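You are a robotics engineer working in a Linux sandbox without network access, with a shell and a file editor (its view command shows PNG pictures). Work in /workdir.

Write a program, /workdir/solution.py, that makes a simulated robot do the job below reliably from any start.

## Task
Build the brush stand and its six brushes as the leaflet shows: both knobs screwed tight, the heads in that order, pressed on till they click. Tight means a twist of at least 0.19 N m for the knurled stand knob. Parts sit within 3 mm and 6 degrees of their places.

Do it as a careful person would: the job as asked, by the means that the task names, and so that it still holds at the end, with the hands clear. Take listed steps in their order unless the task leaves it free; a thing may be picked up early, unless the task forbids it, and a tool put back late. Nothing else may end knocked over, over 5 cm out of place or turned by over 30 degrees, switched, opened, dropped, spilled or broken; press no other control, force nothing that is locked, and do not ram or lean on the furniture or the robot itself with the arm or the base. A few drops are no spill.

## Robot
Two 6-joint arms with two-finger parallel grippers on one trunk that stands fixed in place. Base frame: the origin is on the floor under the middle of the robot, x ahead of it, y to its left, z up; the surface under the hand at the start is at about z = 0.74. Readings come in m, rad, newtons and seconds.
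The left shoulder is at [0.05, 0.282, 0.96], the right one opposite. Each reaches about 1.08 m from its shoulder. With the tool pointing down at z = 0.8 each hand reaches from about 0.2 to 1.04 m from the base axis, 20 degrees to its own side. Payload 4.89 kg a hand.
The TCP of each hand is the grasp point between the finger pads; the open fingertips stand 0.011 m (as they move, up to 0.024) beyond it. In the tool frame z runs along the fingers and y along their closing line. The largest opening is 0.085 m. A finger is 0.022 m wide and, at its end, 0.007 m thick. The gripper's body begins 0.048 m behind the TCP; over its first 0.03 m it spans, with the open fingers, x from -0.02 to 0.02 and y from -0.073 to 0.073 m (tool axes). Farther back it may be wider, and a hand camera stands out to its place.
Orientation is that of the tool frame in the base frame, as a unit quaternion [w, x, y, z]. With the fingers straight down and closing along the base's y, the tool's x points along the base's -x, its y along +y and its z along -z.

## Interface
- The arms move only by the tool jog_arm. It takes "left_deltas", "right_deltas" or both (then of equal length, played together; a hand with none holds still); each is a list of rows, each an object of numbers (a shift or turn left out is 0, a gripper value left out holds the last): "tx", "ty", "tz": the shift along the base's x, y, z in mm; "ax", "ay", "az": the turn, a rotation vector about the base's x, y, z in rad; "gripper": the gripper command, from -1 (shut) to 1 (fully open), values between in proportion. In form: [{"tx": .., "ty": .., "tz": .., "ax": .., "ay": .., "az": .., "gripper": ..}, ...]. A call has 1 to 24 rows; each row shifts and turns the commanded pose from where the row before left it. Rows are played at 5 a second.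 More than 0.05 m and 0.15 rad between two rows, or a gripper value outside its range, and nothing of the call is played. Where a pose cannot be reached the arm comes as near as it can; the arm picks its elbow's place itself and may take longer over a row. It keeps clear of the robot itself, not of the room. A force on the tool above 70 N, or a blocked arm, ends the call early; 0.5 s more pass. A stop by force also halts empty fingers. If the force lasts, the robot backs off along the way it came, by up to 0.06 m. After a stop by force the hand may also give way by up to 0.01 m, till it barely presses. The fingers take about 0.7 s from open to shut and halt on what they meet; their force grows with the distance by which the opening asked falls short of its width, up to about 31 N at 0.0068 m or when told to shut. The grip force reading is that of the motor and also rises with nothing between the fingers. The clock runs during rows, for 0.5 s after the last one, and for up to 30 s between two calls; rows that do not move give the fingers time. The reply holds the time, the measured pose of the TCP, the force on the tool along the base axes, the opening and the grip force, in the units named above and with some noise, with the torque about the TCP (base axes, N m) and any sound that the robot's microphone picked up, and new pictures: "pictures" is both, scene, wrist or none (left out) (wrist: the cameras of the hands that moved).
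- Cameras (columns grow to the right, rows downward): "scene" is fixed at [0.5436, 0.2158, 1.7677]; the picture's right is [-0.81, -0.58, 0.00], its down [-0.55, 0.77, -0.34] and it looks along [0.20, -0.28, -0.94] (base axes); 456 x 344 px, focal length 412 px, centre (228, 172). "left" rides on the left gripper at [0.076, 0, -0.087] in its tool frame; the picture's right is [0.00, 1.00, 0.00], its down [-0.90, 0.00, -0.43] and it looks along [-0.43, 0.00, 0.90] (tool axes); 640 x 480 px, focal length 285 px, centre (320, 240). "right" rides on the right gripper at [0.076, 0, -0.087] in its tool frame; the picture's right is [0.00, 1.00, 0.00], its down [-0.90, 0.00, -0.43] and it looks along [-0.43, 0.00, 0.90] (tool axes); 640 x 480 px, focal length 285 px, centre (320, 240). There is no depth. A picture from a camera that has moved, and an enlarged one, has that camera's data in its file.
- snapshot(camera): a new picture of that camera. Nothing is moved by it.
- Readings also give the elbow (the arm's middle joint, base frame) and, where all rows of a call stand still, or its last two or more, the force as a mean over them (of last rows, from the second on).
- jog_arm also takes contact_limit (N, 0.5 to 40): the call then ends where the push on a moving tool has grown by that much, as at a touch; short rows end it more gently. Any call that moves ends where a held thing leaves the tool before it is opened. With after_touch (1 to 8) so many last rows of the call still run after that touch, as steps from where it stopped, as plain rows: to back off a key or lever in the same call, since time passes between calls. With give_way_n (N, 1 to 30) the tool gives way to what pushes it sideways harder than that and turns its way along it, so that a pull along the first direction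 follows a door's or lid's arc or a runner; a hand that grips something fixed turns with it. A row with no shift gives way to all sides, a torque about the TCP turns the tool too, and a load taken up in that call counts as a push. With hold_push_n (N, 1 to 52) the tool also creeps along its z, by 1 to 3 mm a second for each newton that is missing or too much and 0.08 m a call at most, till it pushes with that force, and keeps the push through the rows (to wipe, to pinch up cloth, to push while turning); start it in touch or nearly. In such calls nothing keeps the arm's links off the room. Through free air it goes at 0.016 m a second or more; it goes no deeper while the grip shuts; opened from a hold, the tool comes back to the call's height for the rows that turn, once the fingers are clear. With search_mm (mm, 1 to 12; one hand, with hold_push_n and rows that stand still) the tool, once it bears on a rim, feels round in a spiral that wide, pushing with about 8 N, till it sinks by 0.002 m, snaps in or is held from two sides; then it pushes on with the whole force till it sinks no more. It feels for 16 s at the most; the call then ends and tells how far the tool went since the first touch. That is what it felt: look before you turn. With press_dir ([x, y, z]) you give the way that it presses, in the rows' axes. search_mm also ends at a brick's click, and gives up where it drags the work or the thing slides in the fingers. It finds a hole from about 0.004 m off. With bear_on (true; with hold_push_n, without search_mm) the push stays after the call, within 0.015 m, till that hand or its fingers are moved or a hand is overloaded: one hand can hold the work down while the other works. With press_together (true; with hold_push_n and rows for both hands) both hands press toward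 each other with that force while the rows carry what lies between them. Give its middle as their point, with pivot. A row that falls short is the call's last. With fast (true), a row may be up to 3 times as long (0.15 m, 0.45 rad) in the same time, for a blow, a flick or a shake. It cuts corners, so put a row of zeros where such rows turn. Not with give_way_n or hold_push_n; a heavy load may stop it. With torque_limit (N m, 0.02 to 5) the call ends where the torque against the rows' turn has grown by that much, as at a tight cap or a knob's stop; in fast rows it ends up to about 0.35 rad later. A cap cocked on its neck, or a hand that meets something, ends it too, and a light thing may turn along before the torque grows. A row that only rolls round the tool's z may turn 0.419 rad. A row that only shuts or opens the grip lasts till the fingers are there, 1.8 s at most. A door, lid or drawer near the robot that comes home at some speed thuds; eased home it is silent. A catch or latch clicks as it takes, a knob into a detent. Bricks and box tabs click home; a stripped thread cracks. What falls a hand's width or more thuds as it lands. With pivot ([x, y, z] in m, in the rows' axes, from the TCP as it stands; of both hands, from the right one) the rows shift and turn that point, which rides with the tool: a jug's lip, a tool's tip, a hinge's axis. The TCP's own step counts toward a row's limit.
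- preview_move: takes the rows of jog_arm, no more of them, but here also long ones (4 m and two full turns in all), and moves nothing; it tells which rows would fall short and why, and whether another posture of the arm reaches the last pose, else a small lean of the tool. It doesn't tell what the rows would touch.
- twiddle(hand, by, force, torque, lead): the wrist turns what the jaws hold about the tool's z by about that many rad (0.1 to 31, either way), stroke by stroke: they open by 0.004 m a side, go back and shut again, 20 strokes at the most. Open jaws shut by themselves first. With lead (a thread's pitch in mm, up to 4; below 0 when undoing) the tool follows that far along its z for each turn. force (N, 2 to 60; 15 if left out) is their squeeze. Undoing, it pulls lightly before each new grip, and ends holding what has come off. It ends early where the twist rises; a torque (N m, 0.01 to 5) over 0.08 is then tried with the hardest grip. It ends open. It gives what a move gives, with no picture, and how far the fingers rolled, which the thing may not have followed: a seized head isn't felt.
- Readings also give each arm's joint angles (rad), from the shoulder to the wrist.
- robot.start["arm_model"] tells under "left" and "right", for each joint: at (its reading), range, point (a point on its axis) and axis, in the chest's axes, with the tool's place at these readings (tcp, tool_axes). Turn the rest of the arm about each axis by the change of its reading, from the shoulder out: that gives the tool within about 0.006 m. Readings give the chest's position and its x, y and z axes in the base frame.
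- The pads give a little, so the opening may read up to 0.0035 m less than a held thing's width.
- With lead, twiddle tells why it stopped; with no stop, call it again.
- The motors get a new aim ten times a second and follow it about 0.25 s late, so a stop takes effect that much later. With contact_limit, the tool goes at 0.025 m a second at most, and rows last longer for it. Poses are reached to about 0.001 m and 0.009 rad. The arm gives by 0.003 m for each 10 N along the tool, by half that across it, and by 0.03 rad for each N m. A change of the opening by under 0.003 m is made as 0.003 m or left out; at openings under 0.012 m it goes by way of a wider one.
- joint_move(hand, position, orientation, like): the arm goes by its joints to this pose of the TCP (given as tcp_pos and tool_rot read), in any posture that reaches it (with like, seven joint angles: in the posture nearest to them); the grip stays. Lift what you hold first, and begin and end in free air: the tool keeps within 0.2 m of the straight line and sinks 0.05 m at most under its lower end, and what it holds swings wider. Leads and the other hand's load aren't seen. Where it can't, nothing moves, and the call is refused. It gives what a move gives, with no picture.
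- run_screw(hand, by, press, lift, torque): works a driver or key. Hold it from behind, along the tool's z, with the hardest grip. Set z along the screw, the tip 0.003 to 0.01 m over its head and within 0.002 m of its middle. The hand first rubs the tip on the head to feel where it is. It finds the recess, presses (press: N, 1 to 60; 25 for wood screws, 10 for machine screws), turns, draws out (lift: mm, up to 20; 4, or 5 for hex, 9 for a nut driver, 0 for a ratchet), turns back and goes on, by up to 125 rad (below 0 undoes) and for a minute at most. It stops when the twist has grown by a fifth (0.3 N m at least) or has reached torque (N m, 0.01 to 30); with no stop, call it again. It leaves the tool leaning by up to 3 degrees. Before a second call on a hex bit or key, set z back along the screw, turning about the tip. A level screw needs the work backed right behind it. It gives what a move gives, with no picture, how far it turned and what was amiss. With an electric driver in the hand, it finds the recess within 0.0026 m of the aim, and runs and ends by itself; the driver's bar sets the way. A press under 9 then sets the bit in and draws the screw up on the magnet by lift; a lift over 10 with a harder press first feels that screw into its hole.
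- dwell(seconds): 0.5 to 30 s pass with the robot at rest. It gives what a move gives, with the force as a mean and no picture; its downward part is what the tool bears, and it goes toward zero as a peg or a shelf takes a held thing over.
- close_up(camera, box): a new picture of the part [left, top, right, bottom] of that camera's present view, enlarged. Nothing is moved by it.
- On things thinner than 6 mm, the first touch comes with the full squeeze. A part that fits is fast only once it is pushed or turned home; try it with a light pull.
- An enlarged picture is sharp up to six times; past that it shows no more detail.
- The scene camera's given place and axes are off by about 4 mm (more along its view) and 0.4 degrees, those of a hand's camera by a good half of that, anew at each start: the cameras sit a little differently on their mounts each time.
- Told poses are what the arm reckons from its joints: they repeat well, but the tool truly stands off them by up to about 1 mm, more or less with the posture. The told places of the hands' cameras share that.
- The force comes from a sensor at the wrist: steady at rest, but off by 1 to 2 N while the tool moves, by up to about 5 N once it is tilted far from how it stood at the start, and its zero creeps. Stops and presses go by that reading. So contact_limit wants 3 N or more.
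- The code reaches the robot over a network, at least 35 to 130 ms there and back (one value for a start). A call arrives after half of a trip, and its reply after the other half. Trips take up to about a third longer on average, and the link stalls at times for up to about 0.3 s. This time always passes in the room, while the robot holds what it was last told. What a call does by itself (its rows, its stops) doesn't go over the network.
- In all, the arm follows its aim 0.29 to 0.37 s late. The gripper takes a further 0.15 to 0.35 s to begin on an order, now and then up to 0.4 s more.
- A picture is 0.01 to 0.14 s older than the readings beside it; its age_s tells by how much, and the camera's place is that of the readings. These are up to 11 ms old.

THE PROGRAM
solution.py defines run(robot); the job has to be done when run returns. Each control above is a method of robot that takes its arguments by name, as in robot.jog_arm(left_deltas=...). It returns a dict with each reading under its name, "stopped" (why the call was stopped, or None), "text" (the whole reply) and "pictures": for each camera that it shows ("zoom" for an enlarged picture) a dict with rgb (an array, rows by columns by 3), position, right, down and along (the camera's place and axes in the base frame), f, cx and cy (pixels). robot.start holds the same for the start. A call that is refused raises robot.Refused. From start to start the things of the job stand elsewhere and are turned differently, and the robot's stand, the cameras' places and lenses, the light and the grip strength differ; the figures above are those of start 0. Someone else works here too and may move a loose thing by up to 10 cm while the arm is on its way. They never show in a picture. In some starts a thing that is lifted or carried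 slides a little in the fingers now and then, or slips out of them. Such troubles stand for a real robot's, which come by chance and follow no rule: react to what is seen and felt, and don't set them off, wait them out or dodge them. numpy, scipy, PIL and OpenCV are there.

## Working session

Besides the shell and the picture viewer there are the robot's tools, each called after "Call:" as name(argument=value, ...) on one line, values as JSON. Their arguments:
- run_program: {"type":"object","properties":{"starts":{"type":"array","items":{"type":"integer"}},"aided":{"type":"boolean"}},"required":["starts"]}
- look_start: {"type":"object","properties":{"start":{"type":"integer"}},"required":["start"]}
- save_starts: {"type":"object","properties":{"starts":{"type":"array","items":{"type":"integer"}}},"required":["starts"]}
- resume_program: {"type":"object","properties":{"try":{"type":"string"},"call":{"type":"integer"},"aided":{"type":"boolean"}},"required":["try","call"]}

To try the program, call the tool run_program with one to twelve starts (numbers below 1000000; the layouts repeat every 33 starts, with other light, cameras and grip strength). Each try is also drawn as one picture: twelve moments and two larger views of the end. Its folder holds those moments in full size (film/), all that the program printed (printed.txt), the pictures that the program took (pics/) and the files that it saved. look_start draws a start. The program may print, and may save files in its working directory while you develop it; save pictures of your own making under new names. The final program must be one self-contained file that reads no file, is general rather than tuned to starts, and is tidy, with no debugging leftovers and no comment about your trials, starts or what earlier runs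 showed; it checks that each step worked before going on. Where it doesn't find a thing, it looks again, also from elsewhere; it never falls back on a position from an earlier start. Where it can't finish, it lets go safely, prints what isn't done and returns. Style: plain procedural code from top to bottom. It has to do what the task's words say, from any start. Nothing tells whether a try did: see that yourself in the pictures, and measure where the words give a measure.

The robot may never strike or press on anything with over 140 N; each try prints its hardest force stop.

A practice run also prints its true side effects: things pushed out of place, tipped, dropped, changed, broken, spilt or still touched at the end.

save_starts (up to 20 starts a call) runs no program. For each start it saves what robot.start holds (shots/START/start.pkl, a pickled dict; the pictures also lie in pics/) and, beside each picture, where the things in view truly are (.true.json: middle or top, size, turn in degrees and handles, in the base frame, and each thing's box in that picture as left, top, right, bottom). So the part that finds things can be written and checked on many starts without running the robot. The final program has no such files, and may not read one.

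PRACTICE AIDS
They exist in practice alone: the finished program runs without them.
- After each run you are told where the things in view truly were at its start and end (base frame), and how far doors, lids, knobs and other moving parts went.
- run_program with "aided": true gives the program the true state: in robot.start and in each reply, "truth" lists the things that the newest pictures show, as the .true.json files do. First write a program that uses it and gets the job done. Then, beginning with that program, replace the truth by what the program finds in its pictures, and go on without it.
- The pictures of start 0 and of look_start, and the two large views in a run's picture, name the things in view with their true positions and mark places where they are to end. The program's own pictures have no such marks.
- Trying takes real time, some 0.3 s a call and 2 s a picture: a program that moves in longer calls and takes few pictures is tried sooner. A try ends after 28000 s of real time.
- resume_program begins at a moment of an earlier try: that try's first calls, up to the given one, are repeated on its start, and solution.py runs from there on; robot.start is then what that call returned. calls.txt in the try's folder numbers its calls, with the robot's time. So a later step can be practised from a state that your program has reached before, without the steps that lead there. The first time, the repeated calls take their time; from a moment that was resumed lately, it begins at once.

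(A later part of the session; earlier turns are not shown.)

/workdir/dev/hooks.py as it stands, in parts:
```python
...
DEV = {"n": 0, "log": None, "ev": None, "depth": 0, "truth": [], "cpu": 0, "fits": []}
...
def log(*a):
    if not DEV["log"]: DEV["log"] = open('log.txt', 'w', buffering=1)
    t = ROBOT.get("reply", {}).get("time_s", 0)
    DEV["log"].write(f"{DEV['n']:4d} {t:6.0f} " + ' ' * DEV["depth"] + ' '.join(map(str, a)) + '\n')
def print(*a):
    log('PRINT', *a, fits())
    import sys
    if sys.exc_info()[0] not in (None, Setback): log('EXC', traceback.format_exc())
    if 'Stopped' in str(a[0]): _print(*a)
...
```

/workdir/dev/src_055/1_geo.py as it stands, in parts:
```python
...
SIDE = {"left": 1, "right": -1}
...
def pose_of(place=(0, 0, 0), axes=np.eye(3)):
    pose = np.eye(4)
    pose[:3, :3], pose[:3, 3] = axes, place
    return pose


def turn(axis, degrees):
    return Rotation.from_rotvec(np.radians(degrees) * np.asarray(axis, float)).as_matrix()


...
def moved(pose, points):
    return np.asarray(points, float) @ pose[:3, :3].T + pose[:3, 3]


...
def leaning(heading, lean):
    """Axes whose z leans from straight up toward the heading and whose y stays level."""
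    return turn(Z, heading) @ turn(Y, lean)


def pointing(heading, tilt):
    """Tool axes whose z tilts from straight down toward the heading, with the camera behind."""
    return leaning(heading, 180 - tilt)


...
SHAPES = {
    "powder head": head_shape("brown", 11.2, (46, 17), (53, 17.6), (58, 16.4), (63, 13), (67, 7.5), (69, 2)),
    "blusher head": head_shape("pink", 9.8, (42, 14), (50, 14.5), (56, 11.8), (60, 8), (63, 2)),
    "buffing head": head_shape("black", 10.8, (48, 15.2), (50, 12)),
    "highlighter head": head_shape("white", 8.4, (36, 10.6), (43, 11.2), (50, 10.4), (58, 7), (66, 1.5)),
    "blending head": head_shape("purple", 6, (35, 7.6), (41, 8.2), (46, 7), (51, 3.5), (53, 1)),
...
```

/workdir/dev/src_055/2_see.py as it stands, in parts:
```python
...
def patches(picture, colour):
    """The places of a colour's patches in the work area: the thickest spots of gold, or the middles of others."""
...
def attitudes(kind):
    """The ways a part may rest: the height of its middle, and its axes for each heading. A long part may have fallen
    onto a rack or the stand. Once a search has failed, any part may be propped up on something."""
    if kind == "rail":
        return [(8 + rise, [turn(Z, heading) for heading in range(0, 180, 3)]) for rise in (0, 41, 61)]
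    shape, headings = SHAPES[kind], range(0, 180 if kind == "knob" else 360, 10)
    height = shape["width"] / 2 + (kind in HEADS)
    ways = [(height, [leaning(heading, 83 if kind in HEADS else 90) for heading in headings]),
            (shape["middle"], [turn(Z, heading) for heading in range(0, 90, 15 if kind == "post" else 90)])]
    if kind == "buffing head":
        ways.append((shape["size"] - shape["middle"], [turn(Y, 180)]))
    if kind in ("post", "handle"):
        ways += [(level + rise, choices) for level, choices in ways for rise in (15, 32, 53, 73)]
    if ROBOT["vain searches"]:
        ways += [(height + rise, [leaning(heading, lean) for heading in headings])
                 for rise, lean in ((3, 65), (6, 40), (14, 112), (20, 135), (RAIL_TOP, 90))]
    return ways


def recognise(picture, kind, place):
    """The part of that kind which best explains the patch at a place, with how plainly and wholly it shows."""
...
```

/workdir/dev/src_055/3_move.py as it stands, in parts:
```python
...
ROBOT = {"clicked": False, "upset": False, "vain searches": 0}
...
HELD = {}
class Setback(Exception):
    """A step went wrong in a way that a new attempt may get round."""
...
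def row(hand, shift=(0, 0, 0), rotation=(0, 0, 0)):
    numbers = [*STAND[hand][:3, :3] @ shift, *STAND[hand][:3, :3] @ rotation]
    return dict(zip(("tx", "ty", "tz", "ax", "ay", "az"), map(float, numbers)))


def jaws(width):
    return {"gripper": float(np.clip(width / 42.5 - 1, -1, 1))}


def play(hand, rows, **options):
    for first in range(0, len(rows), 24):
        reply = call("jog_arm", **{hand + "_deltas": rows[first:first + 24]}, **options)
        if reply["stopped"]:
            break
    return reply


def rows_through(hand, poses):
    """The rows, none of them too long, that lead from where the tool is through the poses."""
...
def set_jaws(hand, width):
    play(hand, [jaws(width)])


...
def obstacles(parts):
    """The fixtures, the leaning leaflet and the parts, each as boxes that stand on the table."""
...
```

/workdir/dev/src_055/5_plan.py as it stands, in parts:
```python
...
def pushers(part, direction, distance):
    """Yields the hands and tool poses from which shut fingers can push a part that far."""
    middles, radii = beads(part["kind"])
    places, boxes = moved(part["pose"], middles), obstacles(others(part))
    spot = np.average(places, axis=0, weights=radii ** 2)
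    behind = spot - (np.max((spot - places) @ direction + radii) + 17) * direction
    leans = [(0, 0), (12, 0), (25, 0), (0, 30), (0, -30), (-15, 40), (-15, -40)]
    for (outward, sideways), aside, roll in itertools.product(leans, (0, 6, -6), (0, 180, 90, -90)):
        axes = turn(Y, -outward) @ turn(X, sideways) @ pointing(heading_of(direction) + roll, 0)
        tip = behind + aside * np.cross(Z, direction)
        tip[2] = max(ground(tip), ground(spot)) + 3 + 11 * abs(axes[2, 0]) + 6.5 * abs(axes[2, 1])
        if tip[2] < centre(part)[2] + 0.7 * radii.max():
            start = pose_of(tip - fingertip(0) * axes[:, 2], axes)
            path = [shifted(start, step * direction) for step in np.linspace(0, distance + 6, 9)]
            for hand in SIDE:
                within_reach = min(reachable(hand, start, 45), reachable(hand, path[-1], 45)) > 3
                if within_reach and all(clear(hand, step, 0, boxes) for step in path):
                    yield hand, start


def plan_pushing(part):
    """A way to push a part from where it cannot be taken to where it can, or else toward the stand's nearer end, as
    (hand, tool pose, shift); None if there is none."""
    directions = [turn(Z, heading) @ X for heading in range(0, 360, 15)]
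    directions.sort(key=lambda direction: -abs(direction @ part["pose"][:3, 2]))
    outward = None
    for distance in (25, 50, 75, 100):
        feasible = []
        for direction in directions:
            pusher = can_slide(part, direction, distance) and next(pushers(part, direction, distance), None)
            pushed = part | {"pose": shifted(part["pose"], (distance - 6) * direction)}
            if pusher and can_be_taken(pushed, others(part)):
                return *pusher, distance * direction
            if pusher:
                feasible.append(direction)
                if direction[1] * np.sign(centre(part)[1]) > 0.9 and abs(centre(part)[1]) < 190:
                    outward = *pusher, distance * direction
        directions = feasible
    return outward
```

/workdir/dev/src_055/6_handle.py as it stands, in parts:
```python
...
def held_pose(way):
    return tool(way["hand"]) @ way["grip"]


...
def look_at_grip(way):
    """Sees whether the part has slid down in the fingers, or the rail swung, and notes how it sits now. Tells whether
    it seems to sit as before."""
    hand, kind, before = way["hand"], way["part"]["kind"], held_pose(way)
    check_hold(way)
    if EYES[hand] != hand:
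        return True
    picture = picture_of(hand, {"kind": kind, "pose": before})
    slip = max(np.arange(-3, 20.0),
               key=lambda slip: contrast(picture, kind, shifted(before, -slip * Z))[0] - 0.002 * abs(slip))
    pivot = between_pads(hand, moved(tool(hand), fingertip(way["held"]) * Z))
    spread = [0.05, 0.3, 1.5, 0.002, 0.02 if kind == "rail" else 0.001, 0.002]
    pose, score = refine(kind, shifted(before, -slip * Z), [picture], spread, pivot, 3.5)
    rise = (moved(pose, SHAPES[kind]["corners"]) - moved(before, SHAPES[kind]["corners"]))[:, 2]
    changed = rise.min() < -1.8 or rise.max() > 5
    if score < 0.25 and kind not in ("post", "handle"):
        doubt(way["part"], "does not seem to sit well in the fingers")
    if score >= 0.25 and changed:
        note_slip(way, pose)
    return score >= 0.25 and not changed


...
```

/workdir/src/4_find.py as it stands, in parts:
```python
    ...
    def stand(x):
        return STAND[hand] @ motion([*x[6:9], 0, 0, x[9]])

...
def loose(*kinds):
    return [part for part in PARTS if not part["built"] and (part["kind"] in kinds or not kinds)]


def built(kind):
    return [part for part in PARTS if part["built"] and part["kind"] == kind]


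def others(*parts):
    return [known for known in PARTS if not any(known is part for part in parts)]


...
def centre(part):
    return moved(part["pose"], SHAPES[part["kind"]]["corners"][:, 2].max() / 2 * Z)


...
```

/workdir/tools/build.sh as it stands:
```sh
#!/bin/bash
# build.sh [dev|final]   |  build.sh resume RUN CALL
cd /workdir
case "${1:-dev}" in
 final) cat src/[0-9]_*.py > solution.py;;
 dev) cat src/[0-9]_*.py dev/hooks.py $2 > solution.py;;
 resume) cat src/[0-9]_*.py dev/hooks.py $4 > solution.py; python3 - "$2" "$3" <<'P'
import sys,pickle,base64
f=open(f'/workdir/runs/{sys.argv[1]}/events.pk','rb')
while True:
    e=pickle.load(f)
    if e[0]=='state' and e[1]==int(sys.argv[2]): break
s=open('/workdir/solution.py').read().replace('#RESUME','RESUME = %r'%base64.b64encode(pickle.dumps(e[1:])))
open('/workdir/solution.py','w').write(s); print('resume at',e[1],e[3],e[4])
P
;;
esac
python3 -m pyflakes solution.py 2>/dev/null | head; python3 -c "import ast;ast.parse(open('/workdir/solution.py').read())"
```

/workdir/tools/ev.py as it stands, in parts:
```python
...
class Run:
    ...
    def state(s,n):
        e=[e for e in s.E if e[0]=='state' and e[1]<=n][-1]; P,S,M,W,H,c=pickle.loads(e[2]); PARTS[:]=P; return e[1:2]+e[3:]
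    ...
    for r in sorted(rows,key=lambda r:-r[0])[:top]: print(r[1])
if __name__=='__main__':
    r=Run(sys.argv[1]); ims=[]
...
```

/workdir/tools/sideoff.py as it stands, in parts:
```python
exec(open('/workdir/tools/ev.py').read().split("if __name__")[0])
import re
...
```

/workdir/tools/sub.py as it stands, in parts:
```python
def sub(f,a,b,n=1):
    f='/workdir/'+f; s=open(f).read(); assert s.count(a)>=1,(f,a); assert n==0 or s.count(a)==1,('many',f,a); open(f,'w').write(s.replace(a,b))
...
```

```bash
cd /workdir; python3 - <<'P'
exec(open('tools/sub.py').read())
sub('src/2_see.py','''        return [(8 + rise, [turn(Z, heading) for heading in range(0, 180, 3)]) for rise in (0, 41, 61)]
''','''        ways = [(8 + rise, [turn(Z, heading) for heading in range(0, 180, 3)]) for rise in (0, 41, 61)]
        return ways + [(15, [leaning(heading, lean) for heading in (0, 180) for lean in (25, 45, 70)])]
''')
sub('src/2_see.py','''A long part may have fallen
    onto a rack or the stand. Once a search has failed, any part may be propped up on something."""''','''A long part may have fallen
    onto a rack or the stand, or lean on it. Once a search has failed, any part may be propped up on something."""''')
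sub('src/5_plan.py','''    for (outward, sideways), aside, roll in itertools.product(leans, (0, 6, -6), (0, 180, 90, -90)):
''','''    asides = (0, 6, -6) + (14, -14) * (part["kind"] == "rail")
    for (outward, sideways), aside, roll in itertools.product(leans, asides, (0, 180, 90, -90)):
''')
sub('src/5_plan.py','''    """A way to push a part from where it cannot be taken to where it can, or else toward the stand's nearer end, as
    (hand, tool pose, shift); None if there is none."""''','''    """A way to push a part from where it cannot be taken to where it can, or else toward the stand's nearer end, as
    (hand, tool pose, shift); None if there is none. A leaning rail slips flat as it is pushed toward either end."""''')
sub('src/5_plan.py','''                if direction[1] * np.sign(centre(part)[1]) > 0.9 and abs(centre(part)[1]) < 190:
''','''                nearer_end = direction[1] * np.sign(centre(part)[1]) > 0.9 and abs(centre(part)[1]) < 190
                if abs(direction[1]) > 0.99 if part["kind"] == "rail" else nearer_end:
''')
sub('src/6_handle.py','''    if score < 0.25 and kind not in ("post", "handle"):
''','''    if score < 0.25 and kind in ("rail", "knob"):
''')
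P
python3 - <<'P'
exec(open('/workdir/tools/ev.py').read().split("if __name__")[0])
import time
r=Run('056_start1096'); print(r.state(1310))
ROBOT.setdefault('vain searches',0)
p=loose('rail')[0]; print(p['pose'][:3,3], p['pose'][:3,2])
def tool(h): return pose_of((-200,SIDE[h]*470,250),pointing(0,0))
t=time.time(); pl=plan_pushing(p); print(pl and (pl[0],pl[1][:3,3],pl[1][:3,2],pl[2]), time.time()-t)
n0=[n for n in sorted(r.meta) if 218<n<262]
for n in n0:
    pic=r.pic(n)
    if pic['f']<286: continue
    ps=patches(pic,'walnut')
    ps=[q for q in ps if abs(q[0]-48)<30 and abs(q[1])<120]
    for q in ps[:1]:
        k=recognise(pic,'rail',q)
        if 'pose' in k: print(n,q.round(),k['pose'][:3,3].round(),k['pose'][:3,2].round(2),round(k['score'],2))
P
```

```text
(1307, 'rail', np.float64(0.0))
[46.74 -4.49 -8.24] [ 0.67 -0.    0.74]
('right', array([  54.05, -199.98,    7.24]), array([ 0., -0., -1.]), array([ 0., 50.,  0.])) 2.7310314178466797
222 [ 51.  -3. -11.] [45. -7. -6.] [ 0.94 -0.01  0.33] 0.72
224 [ 46. -30. -11.] [45. -3. -6.] [ 0.95 -0.    0.33] 0.69
225 [ 51.  -2. -11.] [45. -3. -6.] [ 0.94 -0.    0.33] 0.74
226 [ 45. -33. -11.] [45.  6. -6.] [ 0.95 -0.    0.32] 0.7
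230 [ 51.   5. -11.] [47. -5. -8.] [0.67 0.   0.74] 0.34
231 [ 51. -55. -11.] [ 52. -22.  -6.] [0.94 0.01 0.34] 0.15
232 [ 51. -15. -11.] [47. -5. -8.] [0.67 0.   0.74] 0.28
233 [ 51.   7. -11.] [47. -0. -8.] [0.67 0.01 0.74] 0.27
234 [ 51.   8. -11.] [47. 10. -8.] [ 0.67 -0.01  0.75] 0.22
238 [ 49. -53. -11.] [46. -5. -8.] [0.67 0.01 0.74] 0.32
239 [ 50.   4. -11.] [47. -4. -8.] [ 0.67 -0.    0.74] 0.33
240 [ 50.  52. -11.] [51. 13.  4.] [0.   0.02 1.  ] 0.1
241 [ 50.  52. -11.] [ 8. 82. 65.] [-0.02  0.01  1.  ] 0.08
242 [ 50. -11. -11.] [47. -4. -8.] [ 0.67 -0.    0.74] 0.32
243 [ 49. -65. -11.] [47. -4. -8.] [ 0.67 -0.    0.74] 0.36
246 [ 48.  47. -11.] [46. -4. -8.] [ 0.68 -0.    0.73] 0.62
249 [ 48.  47. -11.] [46. -4. -8.] [ 0.68 -0.    0.73] 0.55
252 [ 44.  86. -11.] [43. 43. -6.] [0.94 0.   0.34] 0.24
253 [ 44.  86. -11.] [43. 44. -6.] [0.94 0.   0.34] 0.22
254 [ 44.  85. -11.] [43. 43. -6.] [0.94 0.   0.34] 0.24
257 [ 52.  -3. -11.] [20. 87.  4.] [-0.06  0.02  1.  ] 0.15
258 [ 51. -11. -11.] [49. 25.  4.] [ 0.05 -0.01  1.  ] 0.03
259 [ 52.  -3. -11.] [19. 86.  4.] [-0.04  0.01  1.  ] 0.12
260 [ 44.  41. -11.] [11. 89. 45.] [ 0.01 -0.03  1.  ] 0.06
```

```bash
cd /workdir; cat > dev/x_railonly.py <<'P'
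_persist = persist
def persist(n, step, *a):
    if a and a[0] != "rail" or step is clear_ahead: return True
    return _persist(min(n, 12), step, *a)
P
tools/build.sh resume 056_start1096 375 dev/x_railonly.py; awk 'length>120' src/*.py
```

```text
resume at 375 rail 0.0
```

Call:
resume_program(try="056_start1096", call=375)

```text
start 1096: the program ran to its end; ended at 865 s after 156 calls; force stops 0; side effects: none; picture: runs/057_start1096/film.png
truly, at the start (base frame, m): brush rail middle [0.921, 0.05, 0.772], turned -90.0 degrees; square stand post middle [0.886, -0.202, 0.794], turned -90.0 degrees; square stand post middle [0.886, -0.258, 0.794], turned -90.0 degrees; brush handle middle [0.766, 0.36, 0.81], turned -90.0 degrees; brush handle middle [0.766, 0.3, 0.81], turned -90.0 degrees; brush handle middle [0.826, 0.36, 0.81], turned -90.0 degrees; brush handle middle [0.826, 0.3, 0.81], turned -90.0 degrees; brush handle middle [0.886, 0.36, 0.81], turned -90.0 degrees; brush handle middle [0.886, 0.3, 0.81], turned -90.0 degrees; knurled stand knob middle [0.964, -0.332, 0.753], turned -142.0 degrees; knurled stand knob middle [0.663, -0.24, 0.767], turned 75.0 degrees; powder brush head middle [0.643, 0.154, 0.772], turned -160.0 degrees; blusher brush head middle [0.745, 0.045, 0.77], turned -66.0 degrees; buffing brush head middle [0.848, -0.212, 0.77], turned 60.0 degrees; highlighter brush head middle [0.671, 0.344, 0.769], turned 25.0 degrees; blending brush head middle [0.676, 0.069, 0.766], turned 17.0 degrees
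truly, at the end (base frame, m): brush rail middle [0.922, 0.049, 0.772], turned -90.0 degrees; square stand post middle [0.816, 0.205, 0.804], turned -90.0 degrees; square stand post middle [0.816, -0.105, 0.804], turned -90.0 degrees; brush handle middle [0.766, 0.36, 0.81], turned -90.0 degrees; brush handle middle [0.766, 0.3, 0.81], turned -90.0 degrees; brush handle middle [0.826, 0.36, 0.81], turned -90.0 degrees; brush handle middle [0.826, 0.3, 0.81], turned -90.0 degrees; brush handle middle [0.886, 0.36, 0.81], turned -90.0 degrees; brush handle middle [0.886, 0.3, 0.81], turned -90.0 degrees; knurled stand knob middle [0.964, -0.332, 0.753], turned -142.0 degrees; knurled stand knob middle [0.663, -0.24, 0.767], turned 75.0 degrees; powder brush head middle [0.644, 0.15, 0.772], turned -111.0 degrees; blusher brush head middle [0.749, 0.046, 0.77], turned -3.0 degrees; buffing brush head middle [0.663, -0.195, 0.769], turned 116.0 degrees; highlighter brush head middle [0.67, 0.347, 0.769], turned 96.0 degrees; blending brush head middle [0.678, 0.07, 0.766], turned 19.0 degrees
Stopped. Not done: rail, knob, knob, handle, handle, handle, handle, handle, handle, powder head, blusher head, buffing head, highlighter head, blending head, concealer head
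```

```bash
cd /workdir; grep -v -E "plan_fitting|recover|fit rail|fit -> " runs/057_start1096/log.txt | cut -c1-160 | head -70
```

```text
 376    506  search rail [ 0.  0. 45.]
 388    513  search -> ['[44.8 -1.2 -6.3] yaw-1.0 z[943.3   1.3]'] cpu7.4
 392    528  inspect -> left rail True 0.50 [43.  -4.1  1.7] yaw-0.2 z[926.5  -0.1] 
 392    528  get_at rail
 392    528   plan_shifting -> rail ['left', 'right'] None 
 392    528   plan_shifting -> rail ['left'] None 
 392    528   plan_shifting -> rail ['right'] None 
 392    528   plan_pushing -> rail ('left', array([ 33.8, 179.3,  27.2]), array([ -0., -50.,   0.])) cpu4.6
 392    528   push rail left [ -0. -50.   0.]
 403    561  inspect -> right rail True 0.47 [ 47.9 -58.3  -6.3] yaw-0.9 z[882.5   2.5] 
 403    561  get_at rail
 403    561   plan_shifting -> rail ['left', 'right'] None 
 403    561   plan_shifting -> rail ['right'] None 
 403    561   plan_shifting -> rail ['left'] None 
 403    561   plan_pushing -> rail None 
 403    561   plan_shifting -> buffing head ['left', 'right'] right cost2.2 tcp[-18.4   0.   53.6] tilt65 held29.1 w35 
 408    578   inspect -> right buffing head True 0.86 [  46.3 -240.4  -12.2] h-117 l82.6 
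 408    578   plan_shifting -> buffing head ['right'] right cost2.2 tcp[-18.4  -0.   53.6] tilt65 held29.1 w35 
 413    590   grasp -> 0.67[-0.1  0.1 -0. ]0.2 open29.1 tool[  23.4 -285.7   12.8] z[ 13.8  27.  -95.3] y[-89.   45.6  -0. ] 
 415    591   grip  0.35[-0.1  0.1  3.2]0.0 
 419    602   set_down -> buffing head [-179.3 -244.7  -10.2] h-0 l85.0 for [-178.9 -244.9  -11.3] h0 l85.0 
 419    602  get_at rail
 419    602   plan_shifting -> rail ['left', 'right'] None 
 419    602   plan_shifting -> rail ['right'] None 
 419    602   plan_shifting -> rail ['left'] None 
 419    602   plan_pushing -> rail ('right', array([  39. , -253.8,    7.2]), array([ 0., 50.,  0.])) cpu3.4
 419    602   push rail right [ 0. 50.  0.]
 431    639  inspect -> left rail True 0.56 [ 54.3  74.6 -17.7] yaw-2.7 z[277.9  50.9] 
 431    639  get_at rail
 431    639   plan_shifting -> rail ['left', 'right'] None 
 431    639   plan_shifting -> rail ['left'] None 
 431    639   plan_shifting -> rail ['right'] None 
 431    639   plan_pushing -> rail None 
 431    639 PRINT Setback: the rail cannot be got at 
 437    654  inspect -> left rail True 0.69 [ 56.  -12.8 -19.9] yaw-2.8 z[3.  1.1] 
 437    654  get_at rail
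 437    654   plan_shifting -> rail ['left', 'right'] None 
 437    654   plan_shifting -> rail ['left'] None 
 437    654   plan_shifting -> rail ['right'] None 
 437    654   plan_pushing -> rail ('left', array([ 62. , 170.5,   7.2]), array([ -0., -25.,   0.])) 
 437    654   push rail left [ -0. -25.   0.]
 446    678  inspect -> left rail True 0.75 [ 55.8 -25.9 -19.9] yaw-0.6 z[3.8 0.9] 
 446    678  get_at rail
 446    678   plan_shifting -> rail ['left', 'right'] None 
 446    678   plan_shifting -> rail ['left'] None 
 446    678   plan_shifting -> rail ['right'] None 
 446    678   plan_pushing -> rail ('left', array([  31.5, -221.5,    7.7]), array([ 0., 25.,  0.])) 
 446    678   push rail left [ 0. 25.  0.]
 455    703  inspect -> left rail True 0.73 [ 56.8  -9.1 -19.3] yaw6.7 z[-0.2 -1.1] 
 455    703  get_at rail
 455    703   plan_shifting -> rail ['left', 'right'] None 
 455    703   plan_shifting -> rail ['left'] None 
 455    703   plan_shifting -> rail ['right'] None 
 455    703   plan_pushing -> rail ('right', array([  56.8, -204.6,    7.2]), array([ 0., 50.,  0.])) 
 455    703   push rail right [ 0. 50.  0.]
 466    735  inspect -> left rail True 0.73 [ 55.7  28.6 -19.7] yaw-2.2 z[-1.6  0.1] 
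 466    735  get_at rail
 466    735   plan_shifting -> rail ['left', 'right'] None 
 466    735   plan_shifting -> rail ['left'] None 
 466    735   plan_shifting -> rail ['right'] None 
 466    735   plan_pushing -> rail ('right', array([  55.7, -166.9,    7.2]), array([ 0., 25.,  0.])) 
 466    735   push rail right [ 0. 25.  0.]
 477    766  inspect -> left rail True 0.72 [ 56.2  41.  -19.9] yaw-0.2 z[-10.4   0.9] 
 477    766  get_at rail
 477    766   plan_shifting -> rail ['left', 'right'] left cost3.1 tcp[  0.  160.7  30.7] tilt10 held36.0 w50 
 477    766   plan_shifting -> rail ['left'] left cost3.1 tcp[  0.  160.7  30.7] tilt10 held36.0 w50 
 482    777    STOP jog_arm stopped in row 1 (left hand): the held thing left the tool; the commanded pose is now the measured one | 
 482    777 PRINT Setback: the left hand does not hold the rail 0.71[-0.1  0.1  0. ]0.0
 489    794  inspect -> left rail True 0.73 [ 56.6  40.8 -19.9] yaw5.5 z[6.6 0.7] 
 489    794  get_at rail
```

```bash
cd /workdir; python3 - <<'P'
exec(open('tools/sub.py').read())
sub('src/5_plan.py','''    places, boxes = moved(part["pose"], middles), obstacles(others(part))
    spot = np.average(places, axis=0, weights=radii ** 2)
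    behind = spot - (np.max((spot - places) @ direction + radii) + 17) * direction
''','''    corners, boxes = moved(part["pose"], SHAPES[part["kind"]]["corners"]), obstacles(others(part))
    spot = np.average(moved(part["pose"], middles), axis=0, weights=radii ** 2)
    behind = spot - (np.max((spot - corners) @ direction) + 17) * direction
''')
sub('src/5_plan.py','for distance in (25, 50, 75, 100):','for distance in (25, 40, 55, 75, 100):')
P
cat > dev/x_drop3.py <<'P'
import sys, zlib
_follow2 = follow
def follow(h, poses, *a):
    f = sys._getframe(1); names = []
    while f and len(names) < 6: names.append(f.f_code.co_name); f = f.f_back
    if h in HELD and HELD[h]["part"]["kind"] == "rail" and names[0] == "travel" and "lower_in" in names and DEV.get("drops", 0) < 2:
        rng = DEV.setdefault("rng", np.random.default_rng(zlib.crc32(np.asarray(ROBOT["controls"].start["pictures"].get("scene", {"rgb": np.zeros(3)})["rgb"]).tobytes())))
        way = HELD[h]; DEV["drops"] = DEV.get("drops", 0) + 1
        rows = rows_through(h, poses) + [row(h)] * 2
        k = int(rng.integers(5, min(12, len(rows) - 2)))
        rows[k] |= jaws(way["held"] + 7)
        play(h, rows[:k + 2]); log('PRINT forced drop rail', k, held_pose(way)[:3, 3].round())
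        set_jaws(h, 0)
        raise Setback("dropped")
    return _follow2(h, poses, *a)
_persist = persist
def persist(n, step, *a):
    if a and a[0] not in ("post", "rail") or step is clear_ahead and built("post"): return True
    return _persist(min(n, 16), step, *a)
P
tools/build.sh dev dev/x_drop3.py
```

```text
(no output)
```

Call:
run_program(starts=[1103,1104,1110,1113])

```text
start 1103: the program ran to its end; ended at 424 s after 260 calls; force stops 0; side effects: none; picture: runs/058_start1103/film.png
truly, at the start (base frame, m): brush rail middle [0.921, 0.0, 0.772], turned -90.0 degrees; square stand post middle [0.886, -0.252, 0.794], turned -90.0 degrees; square stand post middle [0.886, -0.308, 0.794], turned -90.0 degrees; brush handle middle [0.766, 0.31, 0.81], turned -90.0 degrees; brush handle middle [0.766, 0.25, 0.81], turned -90.0 degrees; brush handle middle [0.826, 0.31, 0.81], turned -90.0 degrees; brush handle middle [0.826, 0.25, 0.81], turned -90.0 degrees; brush handle middle [0.886, 0.31, 0.81], turned -90.0 degrees; brush handle middle [0.886, 0.25, 0.81], turned -90.0 degrees; knurled stand knob middle [0.816, -0.217, 0.767], turned 103.0 degrees; knurled stand knob middle [0.842, -0.339, 0.767], turned 174.0 degrees; powder brush head middle [0.822, 0.215, 0.772], turned 99.0 degrees; blusher brush head middle [0.625, 0.247, 0.769], turned -96.0 degrees; buffing brush head middle [0.624, 0.132, 0.768], turned 81.0 degrees; highlighter brush head middle [0.704, -0.194, 0.769], turned -65.0 degrees; blending brush head middle [0.734, 0.169, 0.766], turned 103.0 degrees
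truly, at the end (base frame, m): brush rail middle [0.816, 0.0, 0.827], turned -90.0 degrees; square stand post middle [0.816, 0.155, 0.804], turned -90.0 degrees; square stand post middle [0.816, -0.155, 0.804], turned -90.0 degrees; brush handle middle [0.766, 0.31, 0.81], turned -90.0 degrees; brush handle middle [0.766, 0.25, 0.81], turned -90.0 degrees; brush handle middle [0.826, 0.31, 0.81], turned -90.0 degrees; brush handle middle [0.826, 0.25, 0.81], turned -90.0 degrees; brush handle middle [0.886, 0.31, 0.81], turned -90.0 degrees; brush handle middle [0.886, 0.25, 0.81], turned -90.0 degrees; knurled stand knob middle [0.816, -0.217, 0.767], turned 103.0 degrees; knurled stand knob middle [0.842, -0.339, 0.767], turned 174.0 degrees; powder brush head middle [0.796, 0.211, 0.772], turned 90.0 degrees; blusher brush head middle [0.625, 0.247, 0.769], turned -96.0 degrees; buffing brush head middle [0.624, 0.132, 0.768], turned 80.0 degrees; highlighter brush head middle [0.704, -0.194, 0.769], turned -65.0 degrees; blending brush head middle [0.734, 0.169, 0.766], turned 103.0 degrees

start 1104: the program ran to its end; ended at 342 s after 224 calls; force stops 0; side effects: none; picture: runs/058_start1104/film.png
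truly, at the start (base frame, m): brush rail middle [0.921, -0.1, 0.772], turned -90.0 degrees; square stand post middle [0.886, -0.352, 0.794], turned -90.0 degrees; square stand post middle [0.886, -0.408, 0.794], turned -90.0 degrees; brush handle middle [0.766, 0.21, 0.81], turned -90.0 degrees; brush handle middle [0.766, 0.15, 0.81], turned -90.0 degrees; brush handle middle [0.826, 0.21, 0.81], turned -90.0 degrees; brush handle middle [0.826, 0.15, 0.81], turned -90.0 degrees; brush handle middle [0.886, 0.21, 0.81], turned -90.0 degrees; brush handle middle [0.886, 0.15, 0.81], turned -90.0 degrees; knurled stand knob middle [0.728, -0.082, 0.767], turned -33.0 degrees; knurled stand knob middle [0.753, -0.419, 0.767], turned -134.0 degrees; powder brush head middle [0.744, -0.199, 0.773], turned 51.0 degrees; blusher brush head middle [0.983, 0.181, 0.752], turned -1.0 degrees; buffing brush head middle [0.676, -0.365, 0.769], turned -47.0 degrees; highlighter brush head middle [0.647, 0.093, 0.769], turned 96.0 degrees; blending brush head middle [0.59, -0.17, 0.748], turned -165.0 degrees
truly, at the end (base frame, m): brush rail middle [0.816, -0.1, 0.827], turned -90.0 degrees; square stand post middle [0.816, 0.055, 0.804], turned -90.0 degrees; square stand post middle [0.816, -0.255, 0.804], turned -90.0 degrees; brush handle middle [0.766, 0.21, 0.81], turned -90.0 degrees; brush handle middle [0.766, 0.15, 0.81], turned -90.0 degrees; brush handle middle [0.826, 0.21, 0.81], turned -90.0 degrees; brush handle middle [0.826, 0.15, 0.81], turned -90.0 degrees; brush handle middle [0.886, 0.21, 0.81], turned -90.0 degrees; brush handle middle [0.886, 0.15, 0.81], turned -90.0 degrees; knurled stand knob middle [0.728, -0.082, 0.767], turned -33.0 degrees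; knurled stand knob middle [0.753, -0.419, 0.767], turned -134.0 degrees; powder brush head middle [0.743, -0.201, 0.772], turned 51.0 degrees; blusher brush head middle [0.983, 0.181, 0.752], turned -1.0 degrees; buffing brush head middle [0.676, -0.365, 0.769], turned -47.0 degrees; highlighter brush head middle [0.647, 0.093, 0.769], turned 96.0 degrees; blending brush head middle [0.59, -0.17, 0.748], turned -165.0 degrees

start 1110: the program ran to its end; ended at 316 s after 225 calls; force stops 0; side effects: none; picture: runs/058_start1110/film.png
truly, at the start (base frame, m): brush rail middle [0.921, 0.0, 0.772], turned -90.0 degrees; square stand post middle [0.886, -0.252, 0.794], turned -90.0 degrees; square stand post middle [0.886, -0.308, 0.794], turned -90.0 degrees; brush handle middle [0.766, 0.31, 0.81], turned -90.0 degrees; brush handle middle [0.766, 0.25, 0.81], turned -90.0 degrees; brush handle middle [0.826, 0.31, 0.81], turned -90.0 degrees; brush handle middle [0.826, 0.25, 0.81], turned -90.0 degrees; brush handle middle [0.886, 0.31, 0.81], turned -90.0 degrees; brush handle middle [0.886, 0.25, 0.81], turned -90.0 degrees; knurled stand knob middle [0.952, -0.361, 0.767], turned 82.0 degrees; knurled stand knob middle [0.727, -0.069, 0.767], turned 117.0 degrees; powder brush head middle [0.649, -0.028, 0.773], turned 157.0 degrees; blusher brush head middle [0.743, 0.04, 0.77], turned -1.0 degrees; buffing brush head middle [0.68, 0.045, 0.769], turned 95.0 degrees; highlighter brush head middle [0.621, 0.032, 0.768], turned -24.0 degrees; blending brush head middle [0.893, -0.342, 0.766], turned -73.0 degrees
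truly, at the end (base frame, m): brush rail middle [0.815, 0.0, 0.827], turned -90.0 degrees; square stand post middle [0.816, 0.155, 0.804], turned -90.0 degrees; square stand post middle [0.816, -0.155, 0.804], turned -90.0 degrees; brush handle middle [0.766, 0.31, 0.81], turned -90.0 degrees; brush handle middle [0.766, 0.25, 0.81], turned -90.0 degrees; brush handle middle [0.826, 0.31, 0.81], turned -90.0 degrees; brush handle middle [0.826, 0.25, 0.81], turned -90.0 degrees; brush handle middle [0.886, 0.31, 0.81], turned -90.0 degrees; brush handle middle [0.886, 0.25, 0.81], turned -90.0 degrees; knurled stand knob middle [0.952, -0.361, 0.767], turned 82.0 degrees; knurled stand knob middle [0.727, -0.069, 0.767], turned 118.0 degrees; powder brush head middle [0.652, -0.028, 0.772], turned 145.0 degrees; blusher brush head middle [0.743, 0.04, 0.77], turned -1.0 degrees; buffing brush head middle [0.68, 0.045, 0.769], turned 95.0 degrees; highlighter brush head middle [0.62, 0.032, 0.768], turned -25.0 degrees; blending brush head middle [0.893, -0.342, 0.766], turned -73.0 degrees

start 1113: the program ran to its end; ended at 467 s after 290 calls; force stops 0; side effects: none; picture: runs/058_start1113/film.png
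truly, at the start (base frame, m): brush rail middle [0.921, 0.05, 0.772], turned -90.0 degrees; square stand post middle [0.886, -0.202, 0.794], turned -90.0 degrees; square stand post middle [0.886, -0.258, 0.794], turned -90.0 degrees; brush handle middle [0.766, 0.36, 0.81], turned -90.0 degrees; brush handle middle [0.766, 0.3, 0.81], turned -90.0 degrees; brush handle middle [0.826, 0.36, 0.81], turned -90.0 degrees; brush handle middle [0.826, 0.3, 0.81], turned -90.0 degrees; brush handle middle [0.886, 0.36, 0.81], turned -90.0 degrees; brush handle middle [0.886, 0.3, 0.81], turned -90.0 degrees; knurled stand knob middle [0.769, -0.156, 0.767], turned 175.0 degrees; knurled stand knob middle [0.869, -0.3, 0.767], turned -180.0 degrees; powder brush head middle [0.687, 0.2, 0.773], turned -41.0 degrees; blusher brush head middle [0.644, 0.076, 0.77], turned -112.0 degrees; buffing brush head middle [0.746, -0.278, 0.77], turned 163.0 degrees; highlighter brush head middle [0.795, -0.203, 0.769], turned 109.0 degrees; blending brush head middle [0.623, -0.01, 0.765], turned 139.0 degrees
truly, at the end (base frame, m): brush rail middle [0.816, 0.05, 0.827], turned -90.0 degrees; square stand post middle [0.816, 0.205, 0.804], turned -90.0 degrees; square stand post middle [0.816, -0.105, 0.804], turned -90.0 degrees; brush handle middle [0.766, 0.36, 0.81], turned -90.0 degrees; brush handle middle [0.766, 0.3, 0.81], turned -90.0 degrees; brush handle middle [0.826, 0.36, 0.81], turned -90.0 degrees; brush handle middle [0.826, 0.3, 0.81], turned -90.0 degrees; brush handle middle [0.886, 0.36, 0.81], turned -90.0 degrees; brush handle middle [0.886, 0.3, 0.81], turned -90.0 degrees; knurled stand knob middle [0.769, -0.156, 0.767], turned 175.0 degrees;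 knurled stand knob middle [0.869, -0.3, 0.767], turned -180.0 degrees; powder brush head middle [0.684, 0.196, 0.772], turned -96.0 degrees; blusher brush head middle [0.641, 0.077, 0.77], turned -175.0 degrees; buffing brush head middle [0.747, -0.275, 0.769], turned 101.0 degrees; highlighter brush head middle [0.798, -0.202, 0.769], turned 38.0 degrees; blending brush head middle [0.623, -0.009, 0.765], turned 95.0 degrees
```

```bash
cd /workdir; tools/build.sh final; rm -rf dev/src_059; cp -r src dev/src_059; cp solution.py dev/solution_059.py; awk 'length>120' solution.py; wc -l solution.py; grep -n -i -E "debug|trial|todo|start [0-9]|open\(|pickle|print\(" solution.py; python3 - <<'P'
import ast,re
s=open('/workdir/solution.py').read(); t=ast.parse(s)
names=[n.name for n in t.body if isinstance(n,ast.FunctionDef)]+[x.id for n in t.body if isinstance(n,ast.Assign) for tg in n.targets for x in ast.walk(tg) if isinstance(x,ast.Name)]
print([n for n in names if len(re.findall(r'\b'+n+r'\b',s))<2])
P
```

```text
1796 solution.py
1456:        trial = shifted(pose, hop + (level - pose[2, 3]) * Z)
1459:            trial = trial @ motion([0, 0, 0, *np.cross(hop, Z) @ pose[:3, :3] / (RAIL_TOP - 4 - level)])
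1460:        aim(way, trial)
1585:            print(f"Setback: {setback}")
1796:        print("Stopped. Not done: " + ", ".join(kind for kind, _ in left_to_do))
['run']
```

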